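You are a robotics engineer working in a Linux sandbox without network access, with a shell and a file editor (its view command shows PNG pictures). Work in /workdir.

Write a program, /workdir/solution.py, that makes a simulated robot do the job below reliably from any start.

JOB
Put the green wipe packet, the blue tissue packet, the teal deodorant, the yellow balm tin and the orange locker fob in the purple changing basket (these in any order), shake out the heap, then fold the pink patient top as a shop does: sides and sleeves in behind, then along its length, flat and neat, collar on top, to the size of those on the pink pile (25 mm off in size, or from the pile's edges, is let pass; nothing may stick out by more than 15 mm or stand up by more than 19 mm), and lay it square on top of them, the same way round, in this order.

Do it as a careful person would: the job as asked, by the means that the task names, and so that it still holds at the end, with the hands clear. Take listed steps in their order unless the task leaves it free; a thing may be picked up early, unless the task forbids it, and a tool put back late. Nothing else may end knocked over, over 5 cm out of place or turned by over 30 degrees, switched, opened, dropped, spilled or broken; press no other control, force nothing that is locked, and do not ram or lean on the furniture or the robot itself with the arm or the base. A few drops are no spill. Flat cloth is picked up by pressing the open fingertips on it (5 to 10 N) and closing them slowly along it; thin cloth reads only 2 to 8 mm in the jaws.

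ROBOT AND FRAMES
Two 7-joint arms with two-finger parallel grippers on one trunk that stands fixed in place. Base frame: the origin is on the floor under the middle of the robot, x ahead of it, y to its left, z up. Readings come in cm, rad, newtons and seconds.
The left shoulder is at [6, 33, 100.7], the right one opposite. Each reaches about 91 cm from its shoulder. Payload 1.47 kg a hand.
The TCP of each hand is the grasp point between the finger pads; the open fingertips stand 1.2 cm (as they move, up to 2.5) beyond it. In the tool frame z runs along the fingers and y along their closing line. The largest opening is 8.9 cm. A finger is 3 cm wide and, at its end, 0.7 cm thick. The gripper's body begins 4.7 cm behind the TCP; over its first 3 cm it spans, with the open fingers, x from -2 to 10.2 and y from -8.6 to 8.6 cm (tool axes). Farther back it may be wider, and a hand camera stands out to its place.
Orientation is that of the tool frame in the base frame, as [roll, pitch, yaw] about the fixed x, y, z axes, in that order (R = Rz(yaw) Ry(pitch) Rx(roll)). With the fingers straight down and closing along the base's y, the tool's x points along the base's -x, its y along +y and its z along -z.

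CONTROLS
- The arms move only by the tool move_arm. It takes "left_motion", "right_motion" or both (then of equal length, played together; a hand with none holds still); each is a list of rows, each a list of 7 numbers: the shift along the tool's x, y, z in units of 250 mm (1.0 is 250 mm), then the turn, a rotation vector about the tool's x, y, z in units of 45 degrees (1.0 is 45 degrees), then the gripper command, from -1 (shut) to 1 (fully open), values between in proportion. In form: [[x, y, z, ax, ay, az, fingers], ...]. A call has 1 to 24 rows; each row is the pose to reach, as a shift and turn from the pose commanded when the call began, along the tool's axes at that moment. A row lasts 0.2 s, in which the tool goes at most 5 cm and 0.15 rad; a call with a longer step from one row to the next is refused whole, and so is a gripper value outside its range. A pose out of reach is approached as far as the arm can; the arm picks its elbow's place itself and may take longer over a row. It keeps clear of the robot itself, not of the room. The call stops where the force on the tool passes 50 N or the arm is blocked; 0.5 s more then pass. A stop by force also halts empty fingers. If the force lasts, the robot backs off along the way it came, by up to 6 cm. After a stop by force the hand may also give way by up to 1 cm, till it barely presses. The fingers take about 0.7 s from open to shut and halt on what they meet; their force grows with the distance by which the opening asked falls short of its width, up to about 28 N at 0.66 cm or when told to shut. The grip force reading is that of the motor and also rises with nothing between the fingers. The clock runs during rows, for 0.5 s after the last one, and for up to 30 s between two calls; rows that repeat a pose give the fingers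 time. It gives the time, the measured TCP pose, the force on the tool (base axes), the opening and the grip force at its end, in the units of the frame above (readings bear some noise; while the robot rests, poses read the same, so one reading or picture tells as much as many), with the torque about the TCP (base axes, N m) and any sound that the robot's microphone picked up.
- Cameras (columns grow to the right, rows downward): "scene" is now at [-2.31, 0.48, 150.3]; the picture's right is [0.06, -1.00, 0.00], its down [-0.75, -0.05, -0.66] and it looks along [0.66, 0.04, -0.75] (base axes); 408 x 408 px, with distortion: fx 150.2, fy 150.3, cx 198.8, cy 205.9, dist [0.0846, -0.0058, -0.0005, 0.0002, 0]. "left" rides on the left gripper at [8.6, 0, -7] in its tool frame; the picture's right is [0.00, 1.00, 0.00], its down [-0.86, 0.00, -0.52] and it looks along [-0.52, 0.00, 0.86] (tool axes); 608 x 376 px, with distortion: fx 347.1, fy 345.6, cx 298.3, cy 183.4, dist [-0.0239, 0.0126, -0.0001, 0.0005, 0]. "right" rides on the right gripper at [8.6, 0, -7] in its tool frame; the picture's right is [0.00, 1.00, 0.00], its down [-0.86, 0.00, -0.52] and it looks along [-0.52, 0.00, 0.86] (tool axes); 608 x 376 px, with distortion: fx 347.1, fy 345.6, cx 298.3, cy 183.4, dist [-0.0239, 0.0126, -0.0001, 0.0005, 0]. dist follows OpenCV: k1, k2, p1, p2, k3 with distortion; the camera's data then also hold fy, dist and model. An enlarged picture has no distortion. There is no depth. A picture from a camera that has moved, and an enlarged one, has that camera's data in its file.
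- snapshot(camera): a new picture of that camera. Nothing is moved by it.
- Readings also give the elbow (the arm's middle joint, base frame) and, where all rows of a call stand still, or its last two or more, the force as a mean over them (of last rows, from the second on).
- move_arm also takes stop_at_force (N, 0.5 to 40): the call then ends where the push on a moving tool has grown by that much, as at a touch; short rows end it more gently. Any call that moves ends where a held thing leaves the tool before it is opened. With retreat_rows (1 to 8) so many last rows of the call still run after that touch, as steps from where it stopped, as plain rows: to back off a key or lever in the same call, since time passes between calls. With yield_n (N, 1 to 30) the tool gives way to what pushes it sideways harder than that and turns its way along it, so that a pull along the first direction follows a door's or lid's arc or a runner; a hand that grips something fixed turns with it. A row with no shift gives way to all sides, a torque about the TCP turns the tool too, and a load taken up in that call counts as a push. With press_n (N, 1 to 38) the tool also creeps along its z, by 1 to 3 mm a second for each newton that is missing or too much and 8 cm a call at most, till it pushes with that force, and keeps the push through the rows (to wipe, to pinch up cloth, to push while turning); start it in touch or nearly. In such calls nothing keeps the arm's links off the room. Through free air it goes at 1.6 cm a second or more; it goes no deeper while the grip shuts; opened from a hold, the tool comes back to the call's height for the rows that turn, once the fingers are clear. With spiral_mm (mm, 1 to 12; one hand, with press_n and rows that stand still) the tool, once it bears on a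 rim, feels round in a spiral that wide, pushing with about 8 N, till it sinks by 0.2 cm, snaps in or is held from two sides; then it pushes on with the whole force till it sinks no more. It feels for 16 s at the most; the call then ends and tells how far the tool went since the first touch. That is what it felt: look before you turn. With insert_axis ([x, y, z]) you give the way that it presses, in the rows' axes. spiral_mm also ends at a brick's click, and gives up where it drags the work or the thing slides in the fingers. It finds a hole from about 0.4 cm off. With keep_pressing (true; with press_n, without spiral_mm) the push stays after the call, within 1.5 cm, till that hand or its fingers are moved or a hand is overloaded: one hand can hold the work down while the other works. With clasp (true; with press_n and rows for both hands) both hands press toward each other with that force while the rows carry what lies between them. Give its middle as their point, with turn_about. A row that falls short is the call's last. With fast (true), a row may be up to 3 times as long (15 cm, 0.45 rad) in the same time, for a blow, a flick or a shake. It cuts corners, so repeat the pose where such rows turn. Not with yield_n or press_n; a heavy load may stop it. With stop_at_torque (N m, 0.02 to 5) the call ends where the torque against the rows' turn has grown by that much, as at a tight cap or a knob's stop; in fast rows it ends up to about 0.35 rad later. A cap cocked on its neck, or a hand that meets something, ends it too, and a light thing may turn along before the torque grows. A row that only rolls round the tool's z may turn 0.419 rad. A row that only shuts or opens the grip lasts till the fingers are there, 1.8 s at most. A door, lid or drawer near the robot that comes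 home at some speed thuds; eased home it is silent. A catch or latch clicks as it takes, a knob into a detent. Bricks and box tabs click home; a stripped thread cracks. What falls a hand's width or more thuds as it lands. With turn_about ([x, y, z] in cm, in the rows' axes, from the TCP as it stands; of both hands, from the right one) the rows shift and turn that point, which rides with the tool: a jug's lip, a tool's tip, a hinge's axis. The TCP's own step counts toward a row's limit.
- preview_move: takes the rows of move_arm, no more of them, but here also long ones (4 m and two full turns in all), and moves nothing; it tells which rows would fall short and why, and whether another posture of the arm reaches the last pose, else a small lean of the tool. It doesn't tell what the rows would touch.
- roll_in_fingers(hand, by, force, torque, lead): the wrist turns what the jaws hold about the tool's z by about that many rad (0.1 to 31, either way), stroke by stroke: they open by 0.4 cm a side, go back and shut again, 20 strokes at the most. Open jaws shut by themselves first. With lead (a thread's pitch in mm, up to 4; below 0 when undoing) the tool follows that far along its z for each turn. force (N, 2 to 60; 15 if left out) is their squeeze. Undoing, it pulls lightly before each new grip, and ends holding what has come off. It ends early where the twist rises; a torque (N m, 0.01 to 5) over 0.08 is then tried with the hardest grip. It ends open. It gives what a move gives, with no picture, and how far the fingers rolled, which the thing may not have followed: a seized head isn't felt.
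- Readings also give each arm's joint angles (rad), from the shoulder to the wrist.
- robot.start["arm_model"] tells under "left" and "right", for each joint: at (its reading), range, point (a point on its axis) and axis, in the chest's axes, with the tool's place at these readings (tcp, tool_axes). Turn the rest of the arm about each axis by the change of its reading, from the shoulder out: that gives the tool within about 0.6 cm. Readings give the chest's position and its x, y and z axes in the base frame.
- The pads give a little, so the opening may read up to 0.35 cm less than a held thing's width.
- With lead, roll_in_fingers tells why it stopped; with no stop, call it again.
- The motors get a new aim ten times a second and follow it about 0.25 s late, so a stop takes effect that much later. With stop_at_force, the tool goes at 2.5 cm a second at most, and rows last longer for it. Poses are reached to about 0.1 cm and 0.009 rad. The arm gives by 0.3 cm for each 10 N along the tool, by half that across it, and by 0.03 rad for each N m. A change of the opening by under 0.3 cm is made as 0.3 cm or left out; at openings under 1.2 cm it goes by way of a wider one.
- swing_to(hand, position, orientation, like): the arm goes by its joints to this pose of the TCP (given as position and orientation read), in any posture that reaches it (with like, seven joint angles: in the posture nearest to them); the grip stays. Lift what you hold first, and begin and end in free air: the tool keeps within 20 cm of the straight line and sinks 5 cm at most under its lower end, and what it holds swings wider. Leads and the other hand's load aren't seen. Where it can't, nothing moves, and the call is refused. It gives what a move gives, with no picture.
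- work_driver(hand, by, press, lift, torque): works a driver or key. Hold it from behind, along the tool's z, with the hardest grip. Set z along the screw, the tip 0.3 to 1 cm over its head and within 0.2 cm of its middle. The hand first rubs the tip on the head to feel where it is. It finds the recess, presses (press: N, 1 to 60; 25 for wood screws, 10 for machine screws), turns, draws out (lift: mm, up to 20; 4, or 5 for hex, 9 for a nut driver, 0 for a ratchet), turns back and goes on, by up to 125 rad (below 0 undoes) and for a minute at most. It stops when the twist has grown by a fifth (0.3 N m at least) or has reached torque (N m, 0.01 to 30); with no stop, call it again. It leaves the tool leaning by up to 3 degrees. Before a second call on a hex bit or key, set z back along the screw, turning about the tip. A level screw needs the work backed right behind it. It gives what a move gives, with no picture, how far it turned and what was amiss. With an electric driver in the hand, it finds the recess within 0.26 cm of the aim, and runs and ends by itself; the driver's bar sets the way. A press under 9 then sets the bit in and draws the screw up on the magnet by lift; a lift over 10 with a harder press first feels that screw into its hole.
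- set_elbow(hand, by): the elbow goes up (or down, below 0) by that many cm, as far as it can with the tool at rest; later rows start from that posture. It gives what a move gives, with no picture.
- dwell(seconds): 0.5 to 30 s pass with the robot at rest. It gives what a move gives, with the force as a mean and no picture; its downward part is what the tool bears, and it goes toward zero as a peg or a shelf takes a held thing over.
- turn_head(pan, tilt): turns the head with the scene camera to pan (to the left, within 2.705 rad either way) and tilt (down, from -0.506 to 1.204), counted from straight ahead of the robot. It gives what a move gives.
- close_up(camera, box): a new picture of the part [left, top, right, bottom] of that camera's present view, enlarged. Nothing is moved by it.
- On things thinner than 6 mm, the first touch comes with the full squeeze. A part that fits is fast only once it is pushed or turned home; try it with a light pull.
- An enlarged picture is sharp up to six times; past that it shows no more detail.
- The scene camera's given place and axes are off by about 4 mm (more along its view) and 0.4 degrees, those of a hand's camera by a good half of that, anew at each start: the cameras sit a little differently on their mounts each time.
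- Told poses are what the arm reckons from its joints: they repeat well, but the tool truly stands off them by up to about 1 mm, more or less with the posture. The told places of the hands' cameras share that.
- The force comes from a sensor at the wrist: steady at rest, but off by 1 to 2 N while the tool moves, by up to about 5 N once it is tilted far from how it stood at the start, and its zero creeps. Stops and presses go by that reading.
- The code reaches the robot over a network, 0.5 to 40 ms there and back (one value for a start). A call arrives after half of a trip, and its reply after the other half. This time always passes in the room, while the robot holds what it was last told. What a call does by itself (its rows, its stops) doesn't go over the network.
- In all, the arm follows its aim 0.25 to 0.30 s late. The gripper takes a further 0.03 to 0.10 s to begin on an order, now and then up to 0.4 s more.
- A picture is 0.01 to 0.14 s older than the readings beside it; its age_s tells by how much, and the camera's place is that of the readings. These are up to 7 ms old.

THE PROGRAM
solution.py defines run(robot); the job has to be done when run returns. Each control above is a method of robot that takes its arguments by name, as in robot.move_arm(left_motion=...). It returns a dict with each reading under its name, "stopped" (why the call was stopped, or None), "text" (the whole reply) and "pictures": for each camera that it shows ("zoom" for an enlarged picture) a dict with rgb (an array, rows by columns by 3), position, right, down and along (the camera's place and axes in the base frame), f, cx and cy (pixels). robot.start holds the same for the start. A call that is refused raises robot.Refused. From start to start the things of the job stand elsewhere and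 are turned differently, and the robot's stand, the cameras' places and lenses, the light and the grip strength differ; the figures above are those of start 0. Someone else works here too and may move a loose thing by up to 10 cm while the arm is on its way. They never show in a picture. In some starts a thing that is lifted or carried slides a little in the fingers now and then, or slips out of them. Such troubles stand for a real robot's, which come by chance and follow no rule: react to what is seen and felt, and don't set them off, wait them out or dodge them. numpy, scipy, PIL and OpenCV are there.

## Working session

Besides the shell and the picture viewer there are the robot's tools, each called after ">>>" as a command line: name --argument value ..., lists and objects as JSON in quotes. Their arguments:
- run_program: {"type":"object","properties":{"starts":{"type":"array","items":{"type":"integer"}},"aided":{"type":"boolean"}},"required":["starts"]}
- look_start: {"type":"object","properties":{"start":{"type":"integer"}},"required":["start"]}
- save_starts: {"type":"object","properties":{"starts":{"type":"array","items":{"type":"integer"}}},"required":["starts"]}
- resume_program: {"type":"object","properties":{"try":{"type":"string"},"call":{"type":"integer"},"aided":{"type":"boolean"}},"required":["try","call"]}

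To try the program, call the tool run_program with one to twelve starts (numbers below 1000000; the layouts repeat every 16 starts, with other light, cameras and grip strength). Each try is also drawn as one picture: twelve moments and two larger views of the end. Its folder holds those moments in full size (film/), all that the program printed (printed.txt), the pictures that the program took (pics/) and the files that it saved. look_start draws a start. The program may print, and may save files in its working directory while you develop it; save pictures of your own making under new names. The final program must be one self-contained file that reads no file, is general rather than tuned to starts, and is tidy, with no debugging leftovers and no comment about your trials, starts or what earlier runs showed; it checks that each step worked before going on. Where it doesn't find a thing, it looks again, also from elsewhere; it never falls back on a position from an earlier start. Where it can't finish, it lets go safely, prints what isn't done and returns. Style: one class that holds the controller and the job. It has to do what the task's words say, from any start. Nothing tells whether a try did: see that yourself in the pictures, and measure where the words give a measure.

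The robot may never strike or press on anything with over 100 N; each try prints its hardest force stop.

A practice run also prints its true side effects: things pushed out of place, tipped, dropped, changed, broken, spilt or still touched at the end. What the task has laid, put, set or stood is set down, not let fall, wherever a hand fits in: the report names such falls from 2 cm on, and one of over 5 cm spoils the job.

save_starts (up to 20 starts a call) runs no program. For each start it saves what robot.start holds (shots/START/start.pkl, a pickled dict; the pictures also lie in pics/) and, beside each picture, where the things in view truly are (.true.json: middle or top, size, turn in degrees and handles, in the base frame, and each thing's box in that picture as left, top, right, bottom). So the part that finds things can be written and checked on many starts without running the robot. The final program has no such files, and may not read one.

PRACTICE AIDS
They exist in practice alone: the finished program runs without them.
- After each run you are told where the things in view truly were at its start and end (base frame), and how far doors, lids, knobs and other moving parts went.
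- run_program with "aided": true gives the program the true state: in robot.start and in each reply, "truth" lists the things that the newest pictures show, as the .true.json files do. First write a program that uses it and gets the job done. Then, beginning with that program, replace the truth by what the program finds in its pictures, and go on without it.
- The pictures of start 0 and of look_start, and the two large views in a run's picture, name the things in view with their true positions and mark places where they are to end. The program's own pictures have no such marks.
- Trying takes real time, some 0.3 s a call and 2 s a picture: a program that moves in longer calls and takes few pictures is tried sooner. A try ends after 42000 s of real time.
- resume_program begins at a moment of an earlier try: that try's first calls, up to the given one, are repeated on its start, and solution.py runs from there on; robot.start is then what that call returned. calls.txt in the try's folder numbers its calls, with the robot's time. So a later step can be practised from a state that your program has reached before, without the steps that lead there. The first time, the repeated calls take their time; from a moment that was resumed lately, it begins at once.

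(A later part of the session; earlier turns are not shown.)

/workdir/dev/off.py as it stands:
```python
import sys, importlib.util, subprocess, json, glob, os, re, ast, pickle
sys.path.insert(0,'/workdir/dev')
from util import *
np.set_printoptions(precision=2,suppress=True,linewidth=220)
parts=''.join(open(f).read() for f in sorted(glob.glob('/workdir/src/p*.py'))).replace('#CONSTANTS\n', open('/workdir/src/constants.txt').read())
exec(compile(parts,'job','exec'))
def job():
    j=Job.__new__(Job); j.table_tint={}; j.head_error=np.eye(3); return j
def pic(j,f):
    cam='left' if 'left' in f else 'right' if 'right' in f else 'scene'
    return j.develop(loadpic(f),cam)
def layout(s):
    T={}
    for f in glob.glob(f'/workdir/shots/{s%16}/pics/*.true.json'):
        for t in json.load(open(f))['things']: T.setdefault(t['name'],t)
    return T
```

```bash
cd /workdir; cat src/p3*
```

```text
    # ---- Handling cloth

    def tip(self, hand):
        point, turn = self.aim[hand]
        return point + FINGER * turn[:, 2]

    def middle(self):
        return (self.tip("left") + self.tip("right")) / 2

    def span(self):
        return np.linalg.norm(self.tip("left") - self.tip("right"))

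    def holds(self, hand):
        return self.jaws[hand] == 0 and self.opening(hand) > 0.08

    def check(self, *hands):
        if not all(map(self.holds, hands)):
            raise RuntimeError("the top is not in the fingers")

    def tray_edge(self, x):
        """How far to the left the pile's tray comes, that far ahead."""
        middle, angle = self.pile[:2]
        return middle[1] + 15.5 / np.cos(angle) + (x - middle[0]) * np.tan(angle)

    def pinch(self, gape=6.0, **grips):
        """Presses open fingertips on the cloth and closes them along it; a grip is (point under it, orientation)."""
        poses = {}
        for hand, (point, turn) in grips.items():
            poses[hand] = point + 0.9 * UP - 2.3 * turn[:, 2] + 1.5 * np.clip(4 * turn[2, 0], -1, 1) * turn[:, 0], turn
        if self.go({hand: (point - 3 * axes[:, 2] + 4 * UP, axes, gape) for hand, (point, axes) in poses.items()}, poses):
            down = -sum(turn[2] for _, turn in poses.values())
            self.play({hand: [(*pose, jaws) for jaws in (gape, *np.linspace(gape, 1.5, 7), 0)] for hand, pose in poses.items()},
                      press_n=7, insert_axis=(down / np.linalg.norm(down)).tolist())
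            self.go(self.shifted(1.5 * UP, *poses))
        print('pinch', {hand: (grips[hand][0].round(1).tolist(), self.opening(hand)) for hand in grips})  #D

    def letting_go(self, *hands, jaws=4.0, back=7.0):
        """Legs that open the fingers and draw them back."""
        return ({hand: (self.place(hand), None, jaws) for hand in hands},
                {hand: (self.place(hand) - back * self.aim[hand][1][:, 2] + 2 * UP, None) for hand in hands})

    def aside(self, *hands):
        """A leg that takes empty hands out of the head's view, ready to come back."""
        return {hand: self.at(hand, (52, self.tray_edge(70) + 22 + 40 * SIDE[hand], 104), 6.0, least=10)[hand] for hand in hands}

    def pinch_tips(self, inset, **tips):
        """Pinches the parts of the cloth that stick out farthest; a tip is (the way it points, about where, how near)."""
        for attempt in range(3):
            ys = [near[1] for _, near, _ in tips.values()]
            spots = self.spread((50.5, 96), (min(ys) - 24, max(ys) + 24))
            spots = spots[~self.within(spots, self.pile, LENGTH + 10, WIDTH + 9) & ~self.within(spots, self.basket, 22, 27)]
            points = {}
            for hand, (way, near, within) in tips.items():
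                own = spots[np.linalg.norm(spots - SHOULDER[hand][:2], axis=1) < 84]
                if len(own) < 100:
                    raise RuntimeError("the top lies out of reach")
                reach = own @ self.way(way)[:2] - 3 * np.maximum(np.linalg.norm(own - near, axis=1) - within, 0)
                end = own[np.argmin(np.linalg.norm(own - own[reach > reach.max() - 0.6].mean(0), axis=1))]
                points[hand] = np.append(own[np.linalg.norm(own - end, axis=1) < inset + 2 * attempt].mean(0), TABLE)
                print('tip', hand, near, end)  #D
            lean = max(self.lean(hand, point + 3 * UP, 10, 61) for hand, point in points.items())
            self.pinch(**{hand: (point, self.tool(self.bearing(hand, point), lean)) for hand, point in points.items()})
            tips = {hand: tip for hand, tip in tips.items() if not self.holds(hand)}
            if not tips:
                return
            self.go(*self.letting_go(*tips), self.aside(*tips))
            self.straighten(*tips, beyond=0.4)
        raise RuntimeError("the top could not be pinched")

    def shake(self, *hands, rest=7):
        lifts = [-7, 0] * 3 + [0] * rest
        self.play({hand: [(self.place(hand) + lift * UP, self.aim[hand][1], 0.0) for lift in lifts] for hand in hands}, fast=True)
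        self.check(*hands)

    def hanging(self, *hands):
        """The top's outline as it hangs, from right to left: each y and how far it hangs below the fingertips there."""
        tips = np.array([self.tip(hand) for hand in hands])
        x, _, z = tips.mean(0)
        y, drop = np.meshgrid(np.arange(tips[:, 1].min() - 20, tips[:, 1].max() + 20, 0.5), np.arange(0, z - TABLE + 4, 0.5), indexing="ij")
        grid = np.dstack([np.full_like(y, x), y, z - drop])
        depths = (self.cloth(self.zoom(grid[::10, ::10]), grid) * drop).max(1)
        print('outline', hands, round(self.span(), 1), depths[2::6].round().astype(int))  #D
        return y[:, 0], depths

    def apart(self, span, x, y, z, least=30):
        """A leg that holds the hands side by side."""
        return {hand: self.at(hand, (x, y + side * span / 2, z), least=least)[hand] for hand, side in SIDE.items()}

    def part(self, by):
        """Moves the hands, which stand side by side, that much farther apart."""
        self.go({hand: (self.place(hand) + (0, side * by / 2, 0), None) for hand, side in SIDE.items()})
        self.check(*SIDE)

    def stretch(self, most, step, pull):
        """Parts the hands until the cloth between them is taut, with about that pull."""
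        slack = self.force("right")[1] - self.force("left")[1]
        while self.span() < most:
            self.part(step)
            felt = (self.force("right")[1] - self.force("left")[1] - slack) / 2
            print('stretch', round(self.span(), 1), round(felt, 1))  #D
            if felt > 1.1:
                if abs(pull - felt) > 0.5:
                    self.part(np.clip((pull - felt) / 1.3, -0.8 * step, 1.0))
                return

    # ---- Shaking the heap out

    def hang(self, hand):
        """Lifts the top by one hand, the other letting go, shakes it and gives its length."""
        other, side = OTHER[hand], SIDE[hand]
        y = 12 if hand == "right" else self.tray_edge(70) + 15
        if self.holds(other):
            self.go({**self.at(hand, (70, y + 8 * side, 118), least=30), **self.at(other, (74, y - 22 * side, 108), least=30)})
            self.grip(**{other: WIDE})
        else:
            self.go(self.at(hand, (70, y, 110), least=30))
        self.go({**self.at(hand, (63, y, 149)), **self.parked(other)})
        self.straighten(other)
        self.shake(hand)
        return self.hanging(hand)[1].max()

    def hand_over(self, hand, length):
        """Trails the lowest tip on the table and pinches it with the other hand."""
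        heading = 37 if hand == "left" else -45
        start = np.array([66.5, self.place(hand)[1], min(TABLE + length + 2, 149)])
        self.go(self.at(hand, start, limit=63), self.at(hand, start + 21 * self.way(heading) - 18 * UP, limit=63), step=3.5)
        self.check(hand)
        self.pinch_tips(4, **{OTHER[hand]: (heading + 180, (start + 3 * self.way(heading))[:2], 14)})

    def take_heap(self):
        """Gets some part of the top into one hand, unless one holds it already; tells which."""
        hand = max(SIDE, key=self.holds)
        free = [OTHER[hand]] if self.holds(hand) else list(SIDE)
        self.go(*self.letting_go(*free), self.parked(*free))
        self.straighten(*free, beyond=0.3)
        if self.holds(hand):
            return hand
        try:
            middle = self.spread((48, 112), (-50, 75), pitch=0.4).mean(0)
        except RuntimeError:
            return self.take_from_pile()
        hand = "left" if middle[1] > self.pile[0][1] + 20 else "right"
        self.pinch_tips(4, **{hand: (180 - 37 * SIDE[hand], middle, 18)})
        return hand

    def take_from_pile(self):
        """Pinches what lies loose on the pile and draws it off over the table."""
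        for offset in ((-12, 8), (0, 0), (-12, -8), (10, 0)):
            point = np.append(self.pile[0] + self.turned(self.pile[1]) @ offset, PILE_TOP)
            self.pinch(right=(point, self.outward("right", point + 3 * UP, 10, 61)))
            if self.holds("right"):
                self.go(self.shifted(30 * UP, "right"))
                return "right"
            self.go(*self.letting_go("right"))
        raise RuntimeError("the top is nowhere within reach")

    def hold_up(self, span):
        """Holds the top up taut between the hands, shakes it and gives its outline."""
        y = self.tray_edge(60) + 26
        self.go(self.apart(min(span, max(self.span(), 30)), 70, y, 112), self.apart(span, 62, y, 142, least=60))
        self.stretch(82, 2.8, 0.8)
        self.shake(*SIDE)
        return self.hanging(*SIDE)

    def take_sleeve(self, ys, depths):
        """Moves the hand beside which a sleeve hangs to the tip of that sleeve; tells which hand that was, if any."""
        offsets, span = ys - self.middle()[1], self.span()
        steps = (depths[:-8] - depths[8:]) * np.sign(offsets[4:-4])  # the sleeve makes a step in the outline
        print('notch', span, steps.max())  #D
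        if span < 53 or steps.max() < 11:
            return None
        side = np.sign(offsets[steps.argmax() + 4])
        mover, keeper = ("left", "right") if side > 0 else ("right", "left")
        best = np.argmax((depths + 0.8 * side * offsets) * (depths > 15))
        goal = np.array([70, self.tray_edge(70) + 24 + 0.35 * offsets[best]])
        beyond = max(span / 2 - side * offsets[best], 0)
        tilt = min(3 * (depths.max() - depths[best]), 32)  # keeps the rest of the top up while the sleeve comes down
        y, z, gap = goal[1] + side * beyond, TABLE + depths[best] + 3, span - tilt / 3 - 4
        low, inward = max(z - 17, 89), y - 0.55 * side * beyond
        paths = {mover: ((66, y, z), (84, y, low), (87, inward, 82)),
                 keeper: ((66 + tilt / 3, y - side * gap, z + tilt), (84, y - side * gap, low + tilt / 2),
                          (84, inward - side * (span - 16), 90))}
        self.go(*[{hand: self.at(hand, path[leg], least=30)[hand] for hand, path in paths.items()} for leg in range(3)], step=3.5)
        self.go(*self.letting_go(mover), self.aside(mover))
        self.check(keeper)
        self.straighten(mover)
        self.pinch_tips(4, **{mover: (180 - 25 * side, goal, 11)})
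        return mover

    def flip(self, ys, depths):
        """Lays the hanging top down and takes it by the two corners of its lower end; gives a safe span."""
        y, z = self.tray_edge(70) + 27, TABLE + depths.max() + 3
        span, above = self.place("left")[1] - self.place("right")[1], y + self.middle()[1] - ys[depths > depths.max() - 9].mean()
        self.go(self.apart(span - 1.5, 66, above, z), self.apart(span - 4, 84, above, z - 17), self.apart(44, 85, y, 86), step=3.5)
        self.go(*self.letting_go(*SIDE, jaws=6.0), self.apart(64, 62, y, 106, least=10))
        self.straighten(*SIDE, beyond=0.3)
        self.pinch_tips(5.5, **{hand: (180 - 45 * side, np.array([69, y + 20 * side]), 13) for hand, side in SIDE.items()})
        return self.span() - 3

    def hangs_open(self, depths, length, evenness):
        """Whether the top hangs at its full width and at least that length, with a lower edge that even."""
        width, low = np.sum(depths > depths.max() - 25) / 2, np.sum(depths > depths.max() - 9) / 2
        print('hold -', round(self.span(), 1), round(low / width, 2), width, depths.max())  #D
        return abs(width - BODY - 1) < 5 and depths.max() > length and low > evenness * width

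    def take_hem(self):
        """Passes the top between the hands by its lowest tips: a diagonal, both sleeves, then both corners of the hem."""
        hand, loose = self.take_heap(), False
        while self.reply["time"] < PATIENCE:
            length = self.hang(hand)
            self.hand_over(hand, length)
            hand, span = OTHER[hand], min(length - 12, 56)
            for moves in range(4 if loose and length > 58 else 0):
                outline = self.hold_up(span)
                if self.hangs_open(outline[1], 40, 0.9) and self.span() > 53:
                    if self.hangs_open(self.hold_up(self.flip(*outline))[1], 50, 0.62) and 32 < self.span() < 48:
                        return
                    break
                mover = moves < 3 and self.take_sleeve(*outline)
                if not mover:
                    break
                hand, span = mover, 44
            loose = True
        raise RuntimeError("the hem's corners were not found")

    def lay_out(self):
        """Throws the top out flat on the table, neck ahead, and draws its hem to the near edge."""
        span, y = self.place("left")[1] - self.place("right")[1] - 0.5, self.tray_edge(60) + 25
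        legs = [self.apart(span, x, y, z, least=np.interp(z, (86, 132), (10, 62))) for x, z in FLING]
        for _ in range(3):
            self.go(legs[0], rest=2)
            self.straighten(*SIDE, beyond=0.5)
            self.go(*legs[1:], step=14.8)
            self.go(self.apart(span, 53, self.pile[0][1] + 15.8 + span / 2, 82, least=20), step=3)
            self.check(*SIDE)
            spots = self.spread((54, 128), (y - 39, y + 35), pitch=0.4)
            neck = np.percentile(spots[abs(spots[:, 1] - np.median(spots[:, 1])) < 12, 0], 99.5)
            print('laid out', neck, len(spots) * 0.16, [np.sum(abs(spots[:, 0] - x) < 2) * 0.04 for x in range(60, 112, 8)])  #D
            if neck > 99:
                return
        raise RuntimeError("the top does not lie flat")
```

```bash
cd /workdir; cat src/p4*; cat src/p5*
```

```text
    # ---- Folding

    def look_at_cloth(self, hand, spot, height=102):
        """A picture from above the spot, and the spots round it that the top covers."""
        picture = self.look_down(hand, spot, height)
        return picture, self.spread((spot[0] - 22, spot[0] + 22), (spot[1] - 30, spot[1] + 30), picture, 0.2)

    def look_at_neck(self, spot, guess, heading, height=102):
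        """The neck near the guess, whether the front is up, and the spots that the top covers."""
        picture, spots = self.look_at_cloth("left", spot, height)
        neck = self.find_neck(spots, guess, heading)
        front = self.neckline(picture, neck, TABLE + 0.5)
        print('neck', neck, 'front', front)  #D
        if neck[2] > 0.35 and front < 0.8:
            raise RuntimeError("the collar is not where it should be")
        return neck, front > 0.55, spots

    def pinch_folds(self, heading, gape=6.0, **grips):
        """Pinches up front and back in ridges along the heading; a grip is (point, lean, shift for another try)."""
        for attempt, thickness in enumerate((0.3, 0.3, 0.1)):
            self.pinch(gape, **{hand: (np.add(point, attempt * np.append(shift, 0)), self.tool(heading, lean))
                                for hand, (point, lean, shift) in grips.items()})
            grips = {hand: grip for hand, grip in grips.items() if not self.holds(hand) or self.opening(hand) < thickness}
            if not grips:
                return
            self.go(*self.letting_go(*grips, jaws=gape, back=3))
        raise RuntimeError("the top could not be pinched")

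    def holding(self, hand, point, heading, least=10.0):
        """The pose that has the fingertips at the point and the fold between them along the heading."""
        turn = self.outward(hand, point - FINGER * self.outward(hand, point, least)[:, 2], least, 63, ridge=heading)
        return point - FINGER * turn[:, 2], turn

    def line(self, x, y, z, heading, least=0.0):
        """A leg that brings the middle of the fold between the hands there, the fold along the heading."""
        return {hand: self.holding(hand, (x, y, z) + along * self.way(heading), heading, least) for hand, along in self.fold.items()}

    def note_fold(self, front):
        self.fold = {front: self.span() / 2, OTHER[front]: -self.span() / 2}

    def shoulder(self, neck):
        """Where the fold of the side to the right of the neck is taken."""
        return np.append(neck[0] + self.turned(neck[1]) @ (-4.9, -STRIP / 2), TABLE)

    def take_side(self):
        """Takes the fold of the right side at the hem and the shoulder; tells if the top lies face up."""
        y = self.tip("right")[1] - 1 + (BODY - STRIP) / 2
        self.go(*self.letting_go("right"), self.shifted((0, -4, -2), "left"))
        hem = self.edge(self.look_at_cloth("right", (58, y + 3), 96)[1], np.array([60, y]), -AHEAD)
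        self.pinch_folds(0, right=((max(hem[0] + 3, 51), y, TABLE), 0, 1.5 * AHEAD))
        shift = np.array([28 - self.place("right")[0], 9, 0])
        self.go(self.shifted(4 * UP, "right"),
                {"right": (self.place("right") + shift + 6 * UP, None), "left": (self.place("left") + shift, self.tool(20, -25))}, step=3)
        self.check("right")
        self.go(*self.letting_go("left"), self.at("left", (46, 40, 104), least=10))
        self.straighten("left")
        guess = np.array([81, self.tip("right")[1] + STRIP / 2 - 3])
        neck, face_up, _ = self.look_at_neck(guess - (2, 0), guess, 0)
        shoulder = self.shoulder(neck)
        self.pinch_folds(0, left=(shoulder, self.lean("left", shoulder + 3 * UP, 15, 61) + 3, -1.5 * AHEAD))
        return face_up

    def turn_side(self, y):
        """Lifts the top by the fold of its side and turns that to lie from right to left, the shoulder left."""
        self.note_fold("left")
        start, legs = self.middle(), []
        for heading, z in ((0, 90), (15, 106), (35, 118), (60, 123), (90, 124)):
            part = heading / 90
            legs.append(self.line(start[0] + (72 - start[0]) * part ** 2, start[1] + (y - start[1]) * part, z, heading, 30 * part))
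        self.go(*legs)
        self.hang_side()

    def hang_side(self):
        self.check(*SIDE)
        self.stretch(63, 1.6, 2.3)
        self.note_fold("left")
        self.shake(*SIDE)
        self.hanging(*SIDE)

    def lying(self, xs, y, over):
        """A leg that holds the side's fold that far over the table at the shoulder, and over the pile at the hem."""
        return {hand: self.holding(hand, np.array([x, y + self.fold[hand], floor + over]), 90)
                for hand, x, floor in zip(SIDE, xs, (TABLE, PILE_TOP))}

    def turn_over(self):
        """Lays the top down toward the robot, which turns it face up, and takes the fold of its other side."""
        y = self.tray_edge(74) - 10 + self.fold["left"]
        self.go(self.line(84, y, 122, 90), self.line(85, y, 112, 90), self.lying((50.5, 48.5), y, 1.7), step=3.5)
        self.part(-1.5)
        guess, hem = self.tip("left")[:2] + (13, 5), self.tip("right")[:2] + (STRIP - 2, 1.5)
        self.go(*self.letting_go(*SIDE, back=12), self.aside(*SIDE))
        self.straighten(*SIDE, beyond=0.3)
        self.look_down("right", hem, 104)  #D
        self.go(self.aside("right"))  #D
        neck, face_up, _ = self.look_at_neck(guess + (4, -4), guess, 90, 105)
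        if not face_up:
            raise RuntimeError("the top does not lie face up")
        self.pinch_folds(90, left=(self.shoulder(neck), 0, -1.5 * LEFT), right=((*hem, PILE_TOP), 0, 2 * LEFT))
        self.note_fold("left")
        self.go(self.line(72, y + 2, 92, 90), self.line(72, y + 4, 124, 90))
        self.hang_side()

    def fold_sides(self):
        """Lays the hanging top down so that both sides and sleeves end under it; gives where its length is to be folded."""
        crease = max(self.tray_edge(56), self.tray_edge(76)) + 8.5
        y = crease + LENGTH - 5.5 - self.fold["left"]
        self.go(self.line(76, y, 124, 90), self.line(74, y, TABLE + 45, 90), self.line(43, y, TABLE + 26, 90, 10),
                self.line(55, y, TABLE + 24, 90, 10), self.lying((74, 74), y, 2.5), step=3.5)
        for _ in range(3):  # drawing the upper fold away rolls the lower one after it by half as much
            self.check(*SIDE)
            spots = self.spread((46, 72), (crease - 4, crease + 32))
            lacks = []
            for station in (crease + 26, crease + 1):
                far = np.interp(station, *np.array([self.tip("right"), self.tip("left")]).T[1::-1]) + 1.8
                lacks.append(STRIP - far + self.edge(spots, np.array([70, station]), -AHEAD)[0])
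            print('lacks', lacks)  #D
            pulls = {"left": lacks[0] - 0.6, "right": 1.5 * lacks[1] - 0.5 * lacks[0] - 1.0}
            if max(pulls.values()) < 0.6:
                break
            self.go({hand: self.holding(hand, self.tip(hand) + (min(max(1.8 * pull, 0), 82 - self.tip(hand)[0]), 0, 0), 90)
                     for hand, pull in pulls.items()}, step=2)
        self.go({hand: (self.place(hand) - (0, 0.8 * side, 0.8), None) for hand, side in SIDE.items()})
        self.go(*self.letting_go(*SIDE, jaws=3.0, back=10), self.aside(*SIDE))
        return crease

    def find_crease(self, about):
        """Checks the folded strip; gives the middle, heading and length of the crease that folds it to the pile's size."""
        self.straighten(*SIDE, beyond=0.3)
        _, face_up, spots = self.look_at_neck((68, about + 17), np.array([68, about + LENGTH - 2]), 90, 110)
        y = np.percentile(spots[:, 1], 99.8) - LENGTH - 0.3
        stations = np.arange(2, 31, 4)
        near, far = np.array([[self.edge(spots, np.array([68, y + along]), way)[0] for along in stations] for way in (-AHEAD, AHEAD)])
        slope, x = np.polyfit(stations, (near + far) / 2, 1)
        print('strip', y, near, far, far - near, slope, face_up)  #D
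        if not face_up or abs(far - near - STRIP - 0.8).max() > TOL:
            raise RuntimeError("the sides are not folded in neatly")
        return np.array([x, y, TABLE]), -np.degrees(np.arctan(slope)), np.mean((far - near)[:2])

    def take_crease(self, middle, heading, length):
        """Pinches the crease through both of the strip's flaps and peels it off the table."""
        (x, y, _), reach = middle, (length / 2 - INSET) * self.way(heading)
        self.go(self.at("left", (48, y + 16, 96), least=20))
        lean = self.lean("right", middle + reach + 3 * UP, 12, 62.5)
        self.slant = {"left": max(lean + 18, 36), "right": lean}  # the left hand ducks under the right arm
        self.pinch_folds(heading, 7.5, left=(middle - reach, self.slant["left"], AHEAD), right=(middle + reach, lean, -AHEAD))
        self.note_fold("right")
        self.fold = {hand: along + 0.25 * np.sign(along) for hand, along in self.fold.items()}
        self.go(self.crease_at(x, y + 4, TABLE + 7, heading), self.crease_at(x - 2, y + 14, TABLE + 22, -10),
                self.crease_at(x - 5, y + 17, TABLE + 38, -35), step=3)
        self.check(*SIDE)
        self.zoom([(x, y - 10, 120), (x, y + 45, TABLE)])  #D

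    def crease_at(self, x, y, z, heading, least=0):
        """A leg that brings the crease's middle there. The hands only pitch about the crease, as far as their reach asks."""
        leg = {}
        for hand, along in self.fold.items():
            for pitch in range(least, 76):
                turn = Rotation.from_euler("ZX", [heading, pitch], degrees=True).as_matrix() @ self.tool(0, self.slant[hand])
                point = (x, y, z) + along * self.way(heading) - FINGER * turn[:, 2]
                leg[hand] = point, turn
                if self.wrist_distance(hand, point, turn) < 63.3:
                    break
        return leg

    def over_pile(self, ahead, height):
        """A leg that holds the crease square to the pile, that far past its near edge and that high over it."""
        middle, angle = self.pile[:2]
        return self.crease_at(*middle + self.turned(angle) @ (ahead - LENGTH / 2, -0.6), PILE_TOP + height, np.degrees(angle) - 90, 20)

    def lay_on_pile(self, swing=SWING):
        self.go(self.over_pile(*swing[0]), rest=3, step=3.5)
        self.straighten(*SIDE, beyond=0.3)
        self.zoom([(*self.pile[0] - 26, 120), (*self.pile[0] + 26, TABLE)])  #D
        self.go(*[self.over_pile(*row) for row in swing[1:]], step=14.8)
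        self.zoom([(*self.pile[0] - 26, TABLE), (*self.pile[0] + 26, TABLE)])  #D
        self.go(self.over_pile(6, 9), self.over_pile(2.4, 2.3), step=2.5)
        self.check(*SIDE)
        self.zoom([(*self.pile[0] - 26, TABLE), (*self.pile[0] + 26, TABLE)])  #D
        self.go(*self.letting_go(*SIDE, jaws=3.0, back=4))
        self.go(self.shifted(16 * UP, *SIDE), self.aside(*SIDE))
        self.straighten(*SIDE, beyond=0.3)

    def fold_top(self):
        self.take_hem()
        self.lay_out()
        face_up = self.take_side()
        self.turn_side(self.tray_edge(70) + 14)
        if not face_up:
            self.turn_over()
        self.take_crease(*self.find_crease(self.fold_sides()))
        self.lay_on_pile()

    # ---- The job

    def stack_top(self):
        """Folds the top onto the pile, starting over after a mishap; tells if that worked."""
        for _ in range(10):
            try:
                self.fold_top()
                return True
            except (RuntimeError, self.robot.Refused) as trouble:
                print(f"Mishap: {trouble}.")
                if self.reply["time"] > PATIENCE:
                    break
        return False

    def clear_hands(self):
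        """Lays down what the hands still hold and takes them away."""
        holding = [hand for hand in SIDE if self.holds(hand)]
        if holding:
            legs = self.apart(min(self.span(), 30), 72, self.tray_edge(70) + 25, TABLE + 7)
            self.go({hand: legs[hand] for hand in holding}, step=3.5)
            self.go(*self.letting_go(*holding))
        self.go(self.parked(*SIDE))

    def work(self):
        missing, stacked = list(ITEMS), False
        try:
            self.get_ready()
            self.survey()
            missing = self.fill_basket()
            self.go(self.parked("left"))
            self.survey()
            stacked = self.stack_top()
        except (LookupError, self.robot.Refused) as trouble:
            print(f"Stopped: {trouble}.")
        self.clear_hands()
        for name in missing:
            print(f"Not done: the {name} is not in the basket.")
        if not stacked:
            print("Not done: the top is not folded on the pile.")


def run(robot):
    Job(robot).work()
```

```bash
cd /workdir; cat src/p2*; cat dev/views.py; cat dev/x3.py; cat dev/dbg.py; cat dev/build.py; cat /tmp/sed.sh
```

```text
    def look_down(self, hand, spot, height, jaws=WIDE):
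        """A picture from the hand's camera, held nearly straight over the spot."""
        way = np.radians(self.bearing(hand, spot))
        self.go(self.at(hand, (spot[0] - 5 * np.cos(way), spot[1] - 5 * np.sin(way), height), jaws, least=27))
        return self.snapshot(hand)

    def locate(self, hand, finder, guesses, height, misfit, jaws=WIDE):
        """Looks down on one guess after another, and again on a poor match, until the finder is sure."""
        for guess in guesses:
            for _ in range(2):
                found = finder(self.look_down(hand, guess, height, jaws))
                print('locate', guess, found)  #D
                if found is None:
                    break
                if found[2] < misfit:
                    return found
                guess = found[0]
        return None

    def survey(self):
        """Finds the pile and the basket with the hands' cameras, and trues the head's camera up on them."""
        self.head_error = np.eye(3)
        seen = [self.find_pile(self.zoom(self.level_grid((46, 101), (-52, 4), TABLE, 9))),
                self.find_basket(self.zoom(self.level_grid((46, 86), (34, 80), TABLE, 13)))]
        self.pile = self.locate("right", self.find_pile, [(seen[0] or [(72, -25)])[0], (72, -15), (72, -35)], 120, 0.9)
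        self.go(self.parked("right"))
        self.basket = self.locate("left", self.find_basket, [(seen[1] or [(64, 55)])[0], (64, 45), (64, 65)], 100, 0.6)
        if self.pile is None or self.basket is None:
            raise LookupError("the pile or the basket is not to be seen")
        if all(seen):
            sights = [[np.append(found[0], TABLE + 3) - self.scene["position"] for found in pair]
                      for pair in ((self.pile, self.basket), seen)]
            error = Rotation.align_vectors(*sights)[0]
            print('head', seen, np.degrees(error.as_rotvec()).round(2).tolist())  #D
            if error.magnitude() < 0.03:
                self.head_error = error.as_matrix()

    # ---- The toiletries

    def pick(self, name, found):
        """Takes the item, looking again on the way down; gives its width and its height in the hand, or None."""
        for above in (11.5, 5.0):
            spot, angle, _, which = found
            length, width, _, _, height = ITEMS[name][1][which]
            turn = self.tool(np.degrees(angle) if length else 0, 8)
            self.go({"left": ((*spot, TRAY + height + above), turn, WIDE if above > 6 else width + 1.7)})
            again = self.find_item(self.snapshot("left"), name)
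            print('pick', name, found, again)  #D
            if again is None or np.linalg.norm(again[0] - spot) > (2.5 if above > 6 else 1.0):
                self.go(self.shifted((13 - above) * UP, "left"))
                return None
            if above > 6:
                found = again
        down = self.go({"left": ((*spot, TRAY + height), turn)}, stop_at_force=8)
        if down:
            self.grip(left=width - 0.45)
        if down and abs(self.opening("left") - width) < 0.41:
            return width, height
        self.grip(left=width + 1.7)
        self.go(self.shifted(12 * UP, "left"))
        return None

    def basket_has_moved(self):
        """Whether the left hand's camera shows basket where the table should be, or table where the basket should."""
        (x, y), picture = self.basket[0], self.snapshot("left")
        grid = self.level_grid((x - 16, x + 16), (y - 18, y + 18), TABLE + 5, 0.25)
        table = (abs(self.sample(picture, grid)) < (0.07, 0.07, 0.7)).all(2) & self.within(grid[..., :2], self.basket, 13, 18)
        purple = self.shows(picture, grid, "purple") & ~self.within(grid[..., :2], self.basket, 18, 23)
        print('basket check', table.sum() / 16, purple.sum() / 16)  #D
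        return np.sum(table | purple) * 0.25 ** 2 > 8

    def find_basket_again(self, jaws):
        self.basket = self.locate("left", self.find_basket, [self.basket[0], (64, 45), (64, 65)], 100, 0.6, jaws) or self.basket

    def set_down(self, name, width, height):
        """Carries the held item over the basket and lowers it to the floor of its slot; tells if it got there."""
        def over_slot(lift):
            slot = self.basket[0] + self.turned(self.basket[1]) @ ITEMS[name][0]
            return {"left": ((*slot, TRAY + height + lift), self.tool(np.degrees(self.basket[1]), 8))}

        self.go(self.shifted(8 * UP, "left"), over_slot(8))
        if self.basket_has_moved():
            self.find_basket_again(self.jaws["left"])
            self.go(over_slot(8))
        if self.opening("left") > width - 0.41:
            self.go(over_slot(5))
            self.go(over_slot(-0.6), stop_at_force=3)
        held = self.opening("left") > width - 0.41
        self.grip(left=width + 0.9)
        self.go({"left": ((*self.place("left")[:2], 89), None)})
        return held

    def stow(self, name):
        for _ in range(6):
            found = self.locate("left", lambda picture: self.find_item(picture, name),
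                                [(65, 24), (58, 42), (58, 2), (74, 22), (70, 50), (66, 66)], 101, 0.7)
            if found is None or self.within(found[0], self.basket, 13, 18):
                return
            held = self.pick(name, found)
            if held and self.set_down(name, *held):
                return

    def missing_items(self):
        """The items that don't show in the basket, seen from up to three places."""
        self.find_basket_again(WIDE)
        (x, y), missing = self.basket[0], list(ITEMS)
        grid = self.level_grid((x - 13, x + 13), (y - 13, y + 13), TABLE + 5, 0.15)
        inside = self.within(grid[..., :2], self.basket, 14, 19)
        for offset in (-9, 0, -14):
            picture = self.look_down("left", (x, y + offset), 100)
            print('in basket', [np.sum(self.shows(picture, grid, name.split()[0]) & inside) * 0.0225 for name in ITEMS])  #D
            missing = [name for name in missing if np.sum(self.shows(picture, grid, name.split()[0]) & inside) * 0.15 ** 2 < 0.8]
            if not missing:
                break
        return missing

    def fill_basket(self):
        """Puts the items in the basket; gives those that are not in it."""
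        missing = list(ITEMS)
        for _ in range(3):
            for name in missing:
                self.stow(name)
            missing = self.missing_items()
            if not missing:
                break
        return missing
def views(j):
    print('== views'); j.zoom([(*j.pile[0] - 26, TABLE), (*j.pile[0] + 26, TABLE)])
    for dy in (-6, 6):
        j.go({'right': ((j.pile[0][0] - 15, j.pile[0][1] + dy, 116), j.tool(0, 36), WIDE)}); j.snapshot('right')
def spot(j, u, v, h, jaws=2.0):
    c, a = j.pile[:2]
    return {'right': ((*(c + j.turned(a) @ (u - 18, v)), PILE_TOP + 2.45 + h), j.tool(np.degrees(a), 0), jaws)}
def pats(j):
    print('== pats'); j.go(spot(j, 10, -12.6, 5.5))
    for group in ([(10, -12.6), (5.5, -12.3), (1.5, -12)], [(1.2, -6), (1.2, 0), (1.2, 6)], [(10, 12.6), (5.5, 12.3), (1.5, 12)]):
        j.go(*[spot(j, u, v, h) for u, v in group for h in (5.2, 2, 0.55, 0.55, 5.2)])
def brush(j):
    print('== brush')
    for side in (-1, 1):
        j.go(spot(j, 8, 6 * side, 6, 0), *[leg for u, w in ((8, 8), (3, 1.5)) for leg in (spot(j, u, 7 * side, 5, 0), spot(j, u, 8 * side, 2, 0), spot(j, w, 15.5 * side, 1.8, 0), spot(j, w, 15.5 * side, 6, 0))], step=3)
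def hard(j):
    print('== hard')
    for side in (-1, 1):
        j.go(spot(j, 1.5, 12 * side, 6), spot(j, 1.5, 12 * side, 1.0)); j.go(spot(j, 1.5, 12 * side, 1.0), rest=7, press_n=25); j.go(spot(j, 1.5, 12 * side, 6))
class Late(Exception): pass
def run(robot):
    global STRIP, INSET
    robot = Spy(robot); j = Job(robot); play = j.play
    rng = np.random.default_rng(int(np.abs(robot.start['left_position'] + robot.start['right_position']).sum() * 100))
    INSET = float(rng.choice([6, 6.6])); STRIP = float(rng.choice([25.5, 26])); order = int(rng.integers(3)); print('variant', INSET, STRIP, order)
    def limited(paths, **kw):
        if robot.t > LIMIT: raise Late()
        return play(paths, **kw)
    j.play = limited
    for name in ('hang', 'hand_over', 'hold_up', 'take_sleeve', 'flip', 'lay_out', 'take_side', 'turn_side', 'turn_over', 'fold_sides', 'find_crease', 'take_crease', 'lay_on_pile'):
        def wrap(f, name=name):
            def g(*a):
                global LIMIT
                if name == 'lay_out': LIMIT = max(LIMIT, min(robot.t + 190, 600))
                print('==', name, 'after call', robot.n, 't', robot.t, 'STATE', repr(dict(pile=(j.pile[0].tolist(), float(j.pile[1])), basket=(j.basket[0].tolist(), float(j.basket[1])), jaws=j.jaws, fold={h: float(v) for h, v in j.fold.items()}, slant={h: float(v) for h, v in j.slant.items()}, head=Rotation.from_matrix(j.head_error).as_rotvec().tolist())))
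                r = f(*a)
                if name == 'lay_on_pile':
                    LIMIT = 9999; views(j)
                    for act in [(pats, hard, brush), (pats, brush), (brush, pats)][order]: act(j); views(j)
                return r
            return g
        setattr(j, name, wrap(getattr(j, name)))
    try: j.work()
    except Late: print('LATE')
LIMIT = 420

import time
_log = open('log.txt', 'w')
def print(*a):
    _log.write(' '.join(map(str, a))+'\n'); _log.flush()
np.set_printoptions(precision=1, suppress=True, linewidth=250)
class Spy:
    def __init__(s, robot):
        s._r = robot; s.start = robot.start; s.Refused = robot.Refused; s.n = 0; s.truth = {}; s.t0 = time.time(); s.t = 0
    def __getattr__(s, name):
        f = getattr(s._r, name)
        def call(**kw):
            r = f(**kw); s.n += 1; msg = ''
            for t in r.get('truth') or []:
                if t['name'] != 'folded pink top' or t['centre'][2] > 76.5: s.truth[t['name']] = t
                if t['name'] == 'pink patient top': msg += ' TRUTH '+str({k: v for k, v in t.items() if k in ('own_corners', 'neck', 'top_z', 'lies_open', 'corners')})
            if 'time' in r:
                rows = max(len(kw.get(h+'_motion', [])) for h in ('left', 'right'))
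                msg += f" t {r['time']} late {r['time']-s.t-rows*0.2-0.5:.1f}"; s.t = r['time']
                for h in ('left', 'right'):
                    if h+'_motion' in kw or kw.get('hand') == h:
                        msg += f" | {h[0]} {np.array(r[h+'_position'])} F {np.array(r[h+'_contact_force'])} o {r[h+'_opening']} j {np.array(r[h+'_joint angles'])}"
                msg += ' '+' '.join(l for l in r['text'].split('\n') if not l.startswith(('time', 'left_', 'right_', 'chest', 'head', 'left joints', 'right joints')))[:260]
            print(f'#{s.n} {time.time()-s.t0:.0f}s {name}{msg}')
            return r
        return call
#!/usr/bin/env python3
# usage: build.py [--final] [extra dev files...]   joins src/p*.py into solution.py
import sys, glob, re, py_compile
args = sys.argv[1:]; final = '--final' in args; args = [a for a in args if a != '--final']
parts = [open(f).read() for f in sorted(glob.glob('/workdir/src/p*.py'))]
text = ''.join(parts).replace('#CONSTANTS\n', open('/workdir/src/constants.txt').read())
if final: text = ''.join(l for l in text.splitlines(True) if not l.rstrip().endswith('#D'))
for a in args: text += '\n' + open('/workdir/dev/' + a).read()
open('/workdir/solution.py', 'w').write(text); py_compile.compile('/workdir/solution.py', doraise=True); print(len(text.splitlines()), 'lines')
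sed 's/ TRUTH {[^}]*}//; s/ STATE.*//' "$@"
```

```bash
cd /workdir; ls dev; ls runs | tail -30; cat dev/turnv.py; cat dev/necks.py
```

```text
_state.py
all.py
base.py
build.py
chain.py
cloth1.py
cls.py
col.py
dbg.py
dry.py
e1.py
e2.py
e3.py
e4.py
e5.py
e6.py
fake.py
g1.py
gaps.py
ghost.py
hangv.py
hemv.py
holdbig.py
holds.py
idx.py
kin.py
last.sh
lay.py
lib0.py
mk.sh
mkstate.py
mont.py
neck2.py
neck3.py
neck4.py
necks.py
off.py
optfling.py
optfling2.py
optswing.py
optswing2.py
prev.py
prof.py
r1.py
seq.py
sleevev.py
src016
src020
src025
src026
src027
stage.py
stereo.py
times.py
tips.py
tipv.py
top.py
trailv.py
turnv.py
util.py
views.py
x1.py
x2.py
x3.py
020_start223
021_start5
022_start5
023_start5
024_start213
025_start213
026_start300
026_start301
026_start302
026_start303
026_start304
026_start305
026_start306
026_start307
026_start308
026_start309
026_start310
026_start311
027_start400
027_start401
027_start402
027_start406
027_start407
027_start408
027_start409
027_start410
027_start411
027_start412
027_start414
027_start415
exec(open('/workdir/dev/necks.py').read().split("if __name__")[0])
ims=[]
runs=sorted(glob.glob('/workdir/runs/%s_start*'%sys.argv[1]))
for (run,j,d,T),(_,_,d2,T2) in zip(cases(runs,'turn_over','right'),cases(runs,'turn_over','left')):
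    idx=index(run); k=[i for i,e in enumerate(idx) if e.get('n')==d['n']][0]
    pin=[e['line'] for e in idx[k:] if e['line'].startswith('pinch')]
    if not pin: continue
    q=ast.literal_eval(pin[0][6:]); c=q['right'][0]
    ys=(c[1]-12,c[1]+78); xs=(44,104)
    a,px=rect(j,d['file'],xs,ys,78.3,0.15); b,_=rect(j,d2['file'],xs,ys,74.5,0.15)
    im=np.where((b.sum(2,keepdims=True)>0)&(np.arange(a.shape[1])[None,:,None]<a.shape[1]*0.6),b,a).copy()
    for p in T['own_corners']+[T['neck']]: cv2.circle(im,px(p),4,(255,0,0),-1)
    for h in q: cv2.circle(im,px(q[h][0]),5,(0,0,255),2)
    cv2.putText(im,f"{run[-3:]} #{d['n']} {np.array(T['own_corners'][:2])[:,:2].tolist()} {c[:2]}",(3,13),0,0.45,(0,255,255),1); ims.append(im[:400,:600])
while len(ims)%3: ims.append(ims[0]*0)
cv2.imwrite('/tmp/m.png',np.vstack([np.hstack(ims[i:i+3]) for i in range(0,len(ims),3)]))
exec(open('/workdir/dev/off.py').read())
from idx import *
import builtins
def state(idx):
    for d in idx:
        if 'STATE' in d['line']: return ast.literal_eval(d['line'].split('STATE ')[1])
def jobfor(run):
    idx=index(run); j=job(); S=state(idx); j.pile=(np.array(S['pile'][0]),S['pile'][1]); j.basket=(np.array(S['basket'][0]),S['basket'][1])
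    j.head_error=Rotation.from_rotvec(S['head']).as_matrix(); seen=set()
    for d in idx:
        if 'file' in d:
            cam='left' if 'left' in d['file'] else 'right' if 'right' in d['file'] else 'scene'
            if cam not in seen: seen.add(cam); pic(j,d['file'])
            if len(seen)==3: break
    return j,idx
def rect(j,f,xs,ys,z=74.6,pitch=0.1):
    p=pic(j,f); g=j.level_grid(xs,ys,z,pitch); im=cv2.remap(cv2.imread(f),j.project(p,g).astype(np.float32),None,cv2.INTER_LINEAR)
    return np.ascontiguousarray(im[::-1,::-1]), lambda q:(int((ys[1]-q[1])/pitch),int((xs[1]-q[0])/pitch))
def cases(runs,stage,cam,nth=0):
    for run in runs:
        j,idx=jobfor(run)
        for i,d in enumerate(idx):
            if d['line'].startswith('== '+stage):
                got=[]; truth=None
                for e in idx[i+1:]:
                    if e['line'].startswith('=='): break
                    truth=e.get('truth',truth)
                    if 'file' in e and cam in os.path.basename(e['file']): got.append((e,truth))
                if len(got)>nth: yield run,j,got[nth][0],got[nth][1]
if __name__=='__main__':
    ims=[]
    for run,j,d,T in cases(sorted(glob.glob('/workdir/runs/020_start*')),'take_side','left'):
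        n=T['neck']; im,px=rect(j,d['file'],(n[0]-30,n[0]+10),(n[1]-30,n[1]+30),pitch=0.1)
        cv2.circle(im,px(n),3,(0,0,255),-1)
        for c in T['own_corners'][2:]: cv2.circle(im,px(c),3,(255,0,0),-1)
        h=T['own_corners']; cv2.putText(im,f"{run[-3:]} #{d['n']} {'front' if h[0][1]>h[1][1] else 'back'} {n}",(3,13),0,0.45,(0,255,255),1); ims.append(im)
    while len(ims)%3: ims.append(ims[0]*0)
    cv2.imwrite('/tmp/m.png',np.vstack([np.hstack(ims[i:i+3]) for i in range(0,len(ims),3)]))
```

```bash
cd /workdir; for r in runs/027_start*; do echo "--- $r"; sh /tmp/sed.sh $r/log.txt | grep -E '^(variant|== (lay_out|take_side|turn_side|turn_over|fold_sides|find_crease|take_crease|lay_on_pile|views|pats|brush|hard)|neck|Mishap|laid|strip|lacks|LATE)' | cut -c1-230; done
```

```text
--- runs/027_start400
variant 6.6 25.5 1
== lay_out after call 189 t 323.5
laid out 109.9999999999998 2388.32 [np.float64(35.52), np.float64(41.56), np.float64(42.28), np.float64(43.6), np.float64(47.92), np.float64(51.52), np.float64(28.32)]
== take_side after call 193 t 329.7
neck (array([86.7, 11.1]), np.float64(0.03490658503988659), np.float64(0.11302024325801531)) front 0.91260916
== turn_side after call 206 t 364.0
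== fold_sides after call 213 t 376.8
lacks [np.float64(0.20000000000000284), np.float64(-0.04999999999999716)]
== find_crease after call 218 t 389.4
neck (array([64.6, 25.3]), np.float64(1.53588974175501), np.float64(0.18733310434809203)) front 0.9220802
strip -9.864506377580629 [49.6 49.8 49.8 49.6 49.5 49.4 49.4 49.6] [76.4 76.4 76.2 76.  76.2 76.6 76.6 76.6] [26.8 26.6 26.4 26.4 26.7 27.2 27.2 27. ] 0.0011681547619050961 True
== take_crease after call 221 t 393.8
== lay_on_pile after call 227 t 409.5
== views
== pats
== views
== brush
== views
--- runs/027_start401
variant 6.0 25.5 0
== lay_out after call 186 t 331.2
laid out 109.1999999999998 2496.32 [np.float64(37.44), np.float64(43.88), np.float64(41.32), np.float64(44.76), np.float64(48.32), np.float64(59.56), np.float64(22.28)]
== take_side after call 190 t 337.6
neck (array([86.4, 26.3]), np.float64(0.06981317007977318), np.float64(0.0793042434789598)) front 0.2741503
== turn_side after call 203 t 371.4
== turn_over after call 209 t 384.4
neck (array([59.1, 49.2]), np.float64(1.5009831567151235), np.float64(0.1106680775550191)) front 0.39308357
Mishap: the top does not lie face up.
LATE
--- runs/027_start402
variant 6.0 26.0 1
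== lay_out after call 161 t 268.0
laid out 109.5999999999998 2524.32 [np.float64(36.32), np.float64(43.44), np.float64(44.56), np.float64(45.480000000000004), np.float64(51.6), np.float64(58.0), np.float64(24.92)]
== take_side after call 165 t 274.4
neck (array([84.9, 16.7]), np.float64(-0.03490658503988659), np.float64(0.0941497366648547)) front 0.90972704
== turn_side after call 178 t 310.5
== fold_sides after call 184 t 320.9
lacks [np.float64(1.4500000000000028), np.float64(0.7000000000000028)]
lacks [np.float64(0.5398641103522124), np.float64(0.45577583453112425)]
== find_crease after call 191 t 333.9
neck (array([64.6, 31.6]), np.float64(1.53588974175501), np.float64(0.14266371925191965)) front 0.8919006
strip -3.5234734582684863 [51.  51.1 51.  50.8 50.6 50.6 50.8 51.2] [77.6 77.4 77.4 77.4 77.6 77.8 77.6 77.4] [26.6 26.3 26.4 26.6 27.  27.2 26.8 26.2] -0.0008110119047610182 True
== take_crease after call 194 t 337.7
== lay_on_pile after call 200 t 353.8
== views
== pats
== views
== brush
== views
--- runs/027_start406
variant 6.0 26.0 0
LATE
--- runs/027_start407
variant 6.0 25.5 0
LATE
--- runs/027_start408
variant 6.6 26.0 0
== lay_out after call 176 t 286.6
laid out 103.99999999999983 2286.2400000000002 [np.float64(38.28), np.float64(45.160000000000004), np.float64(46.4), np.float64(44.72), np.float64(51.480000000000004), np.float64(48.92), np.float64(0.0)]
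== take_side after call 180 t 292.8
neck (array([77. ,  7.4]), np.float64(-0.3141592653589793), np.float64(0.28901193613390685)) front 0.33162737
== turn_side after call 193 t 325.4
== turn_over after call 199 t 337.3
neck (array([64. , 25.6]), np.float64(1.3264502315156905), np.float64(0.3048778875360796)) front 0.5384709
Mishap: the top does not lie face up.
LATE
--- runs/027_start409
variant 6.0 25.5 2
== lay_out after call 162 t 267.5
laid out 101.99999999999983 2224.0 [np.float64(38.12), np.float64(44.72), np.float64(46.6), np.float64(45.76), np.float64(52.160000000000004), np.float64(45.12), np.float64(0.0)]
== take_side after call 166 t 273.3
neck (array([76.4,  8.1]), np.float64(-0.3141592653589793), np.float64(0.3284745482300972)) front 0.31746906
== turn_side after call 179 t 305.2
== turn_over after call 185 t 316.7
neck (array([66.8, 25.1]), np.float64(1.2915436464758039), np.float64(0.4738261466468183)) front 0.51030076
Mishap: the collar is not where it should be.
LATE
--- runs/027_start410
variant 6.0 26.0 2
== lay_out after call 157 t 260.3
laid out 101.59999999999982 2278.08 [np.float64(38.44), np.float64(45.2), np.float64(43.36), np.float64(46.32), np.float64(52.800000000000004), np.float64(49.08), np.float64(0.4)]
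== take_side after call 161 t 266.3
neck (array([78.2, 35.6]), np.float64(-0.06981317007977318), np.float64(0.35881218508380386)) front 0.17788444
Mishap: the collar is not where it should be.
== lay_out after call 231 t 427.4
laid out 109.63399999999945 2492.0 [np.float64(36.480000000000004), np.float64(43.56), np.float64(42.480000000000004), np.float64(47.32), np.float64(52.4), np.float64(54.2), np.float64(19.32)]
== take_side after call 235 t 433.5
neck (array([85.4, 20.8]), np.float64(-0.03490658503988659), np.float64(0.16793755133658653)) front 0.9157812
== turn_side after call 248 t 466.8
== fold_sides after call 254 t 478.7
lacks [np.float64(3.200000000000003), np.float64(1.2000000000000028)]
lacks [np.float64(1.8787158047909571), np.float64(0.6215813869629443)]
lacks [np.float64(1.9821987288651286), np.float64(0.7264330482475856)]
== find_crease after call 264 t 493.8
neck (array([71.3, 35.9]), np.float64(1.5009831567151235), np.float64(0.1297436402911084)) front 0.89649516
strip 0.7491403646399248 [53.6 54.2 54.8 55.2 56.  56.4 56.6 57.4] [81.  81.2 81.6 82.2 82.8 83.2 83.6 83.6] [27.4 27.  26.8 27.  26.8 26.8 27.  26.2] 0.11869345238095423 True
== take_crease after call 266 t 496.8
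== lay_on_pile after call 272 t 512.0
== views
== brush
== views
== pats
== views
--- runs/027_start411
variant 6.6 26.0 2
== lay_out after call 210 t 390.9
laid out 104.79999999999981 2285.6 [np.float64(37.36), np.float64(44.52), np.float64(42.84), np.float64(43.160000000000004), np.float64(46.28), np.float64(55.68), np.float64(1.96)]
== take_side after call 214 t 397.1
neck (array([81. , 30.8]), np.float64(0.03490658503988659), np.float64(0.3299586021296688)) front 0.21383291
== turn_side after call 227 t 432.4
== turn_over after call 234 t 445.3
neck (array([57.2, 41.1]), np.float64(1.8500490071139892), np.float64(0.2814835397139075)) front 0.46165544
Mishap: the top does not lie face up.
LATE
--- runs/027_start412
variant 6.0 25.5 2
--- runs/027_start414
variant 6.6 25.5 2
Mishap: the top lies out of reach.
LATE
--- runs/027_start415
variant 6.0 25.5 0
== lay_out after call 200 t 356.6
laid out 111.5999999999998 2656.0 [np.float64(36.4), np.float64(43.480000000000004), np.float64(44.96), np.float64(48.76), np.float64(53.2), np.float64(59.32), np.float64(34.92)]
== take_side after call 204 t 362.6
neck (array([86.5, 20.9]), np.float64(0.0), np.float64(0.1379338997486433)) front 0.237577
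== turn_side after call 217 t 392.6
== turn_over after call 224 t 403.9
neck (array([60., 44.]), np.float64(1.5009831567151235), np.float64(0.15413852595620073)) front 0.82900256
== fold_sides after call 245 t 446.5
lacks [np.float64(1.4500000000000028), np.float64(1.9500000000000028)]
lacks [np.float64(0.37345972658197013), np.float64(0.864902652037415)]
== find_crease after call 252 t 459.9
neck (array([63.1, 33.7]), np.float64(1.5009831567151235), np.float64(0.3271994307280178)) front 0.8367374
strip -1.1330222713843086 [52.  51.8 51.6 51.6 51.4 51.4 51.2 51.4] [79.  78.8 78.6 78.6 78.4 78.4 78.  77.6] [27.  27.  27.  27.  27.  27.  26.8 26.2] -0.033630952380952636 True
== take_crease after call 254 t 462.1
== lay_on_pile after call 260 t 481.6
== views
== pats
== views
== hard
== views
== brush
== views
```

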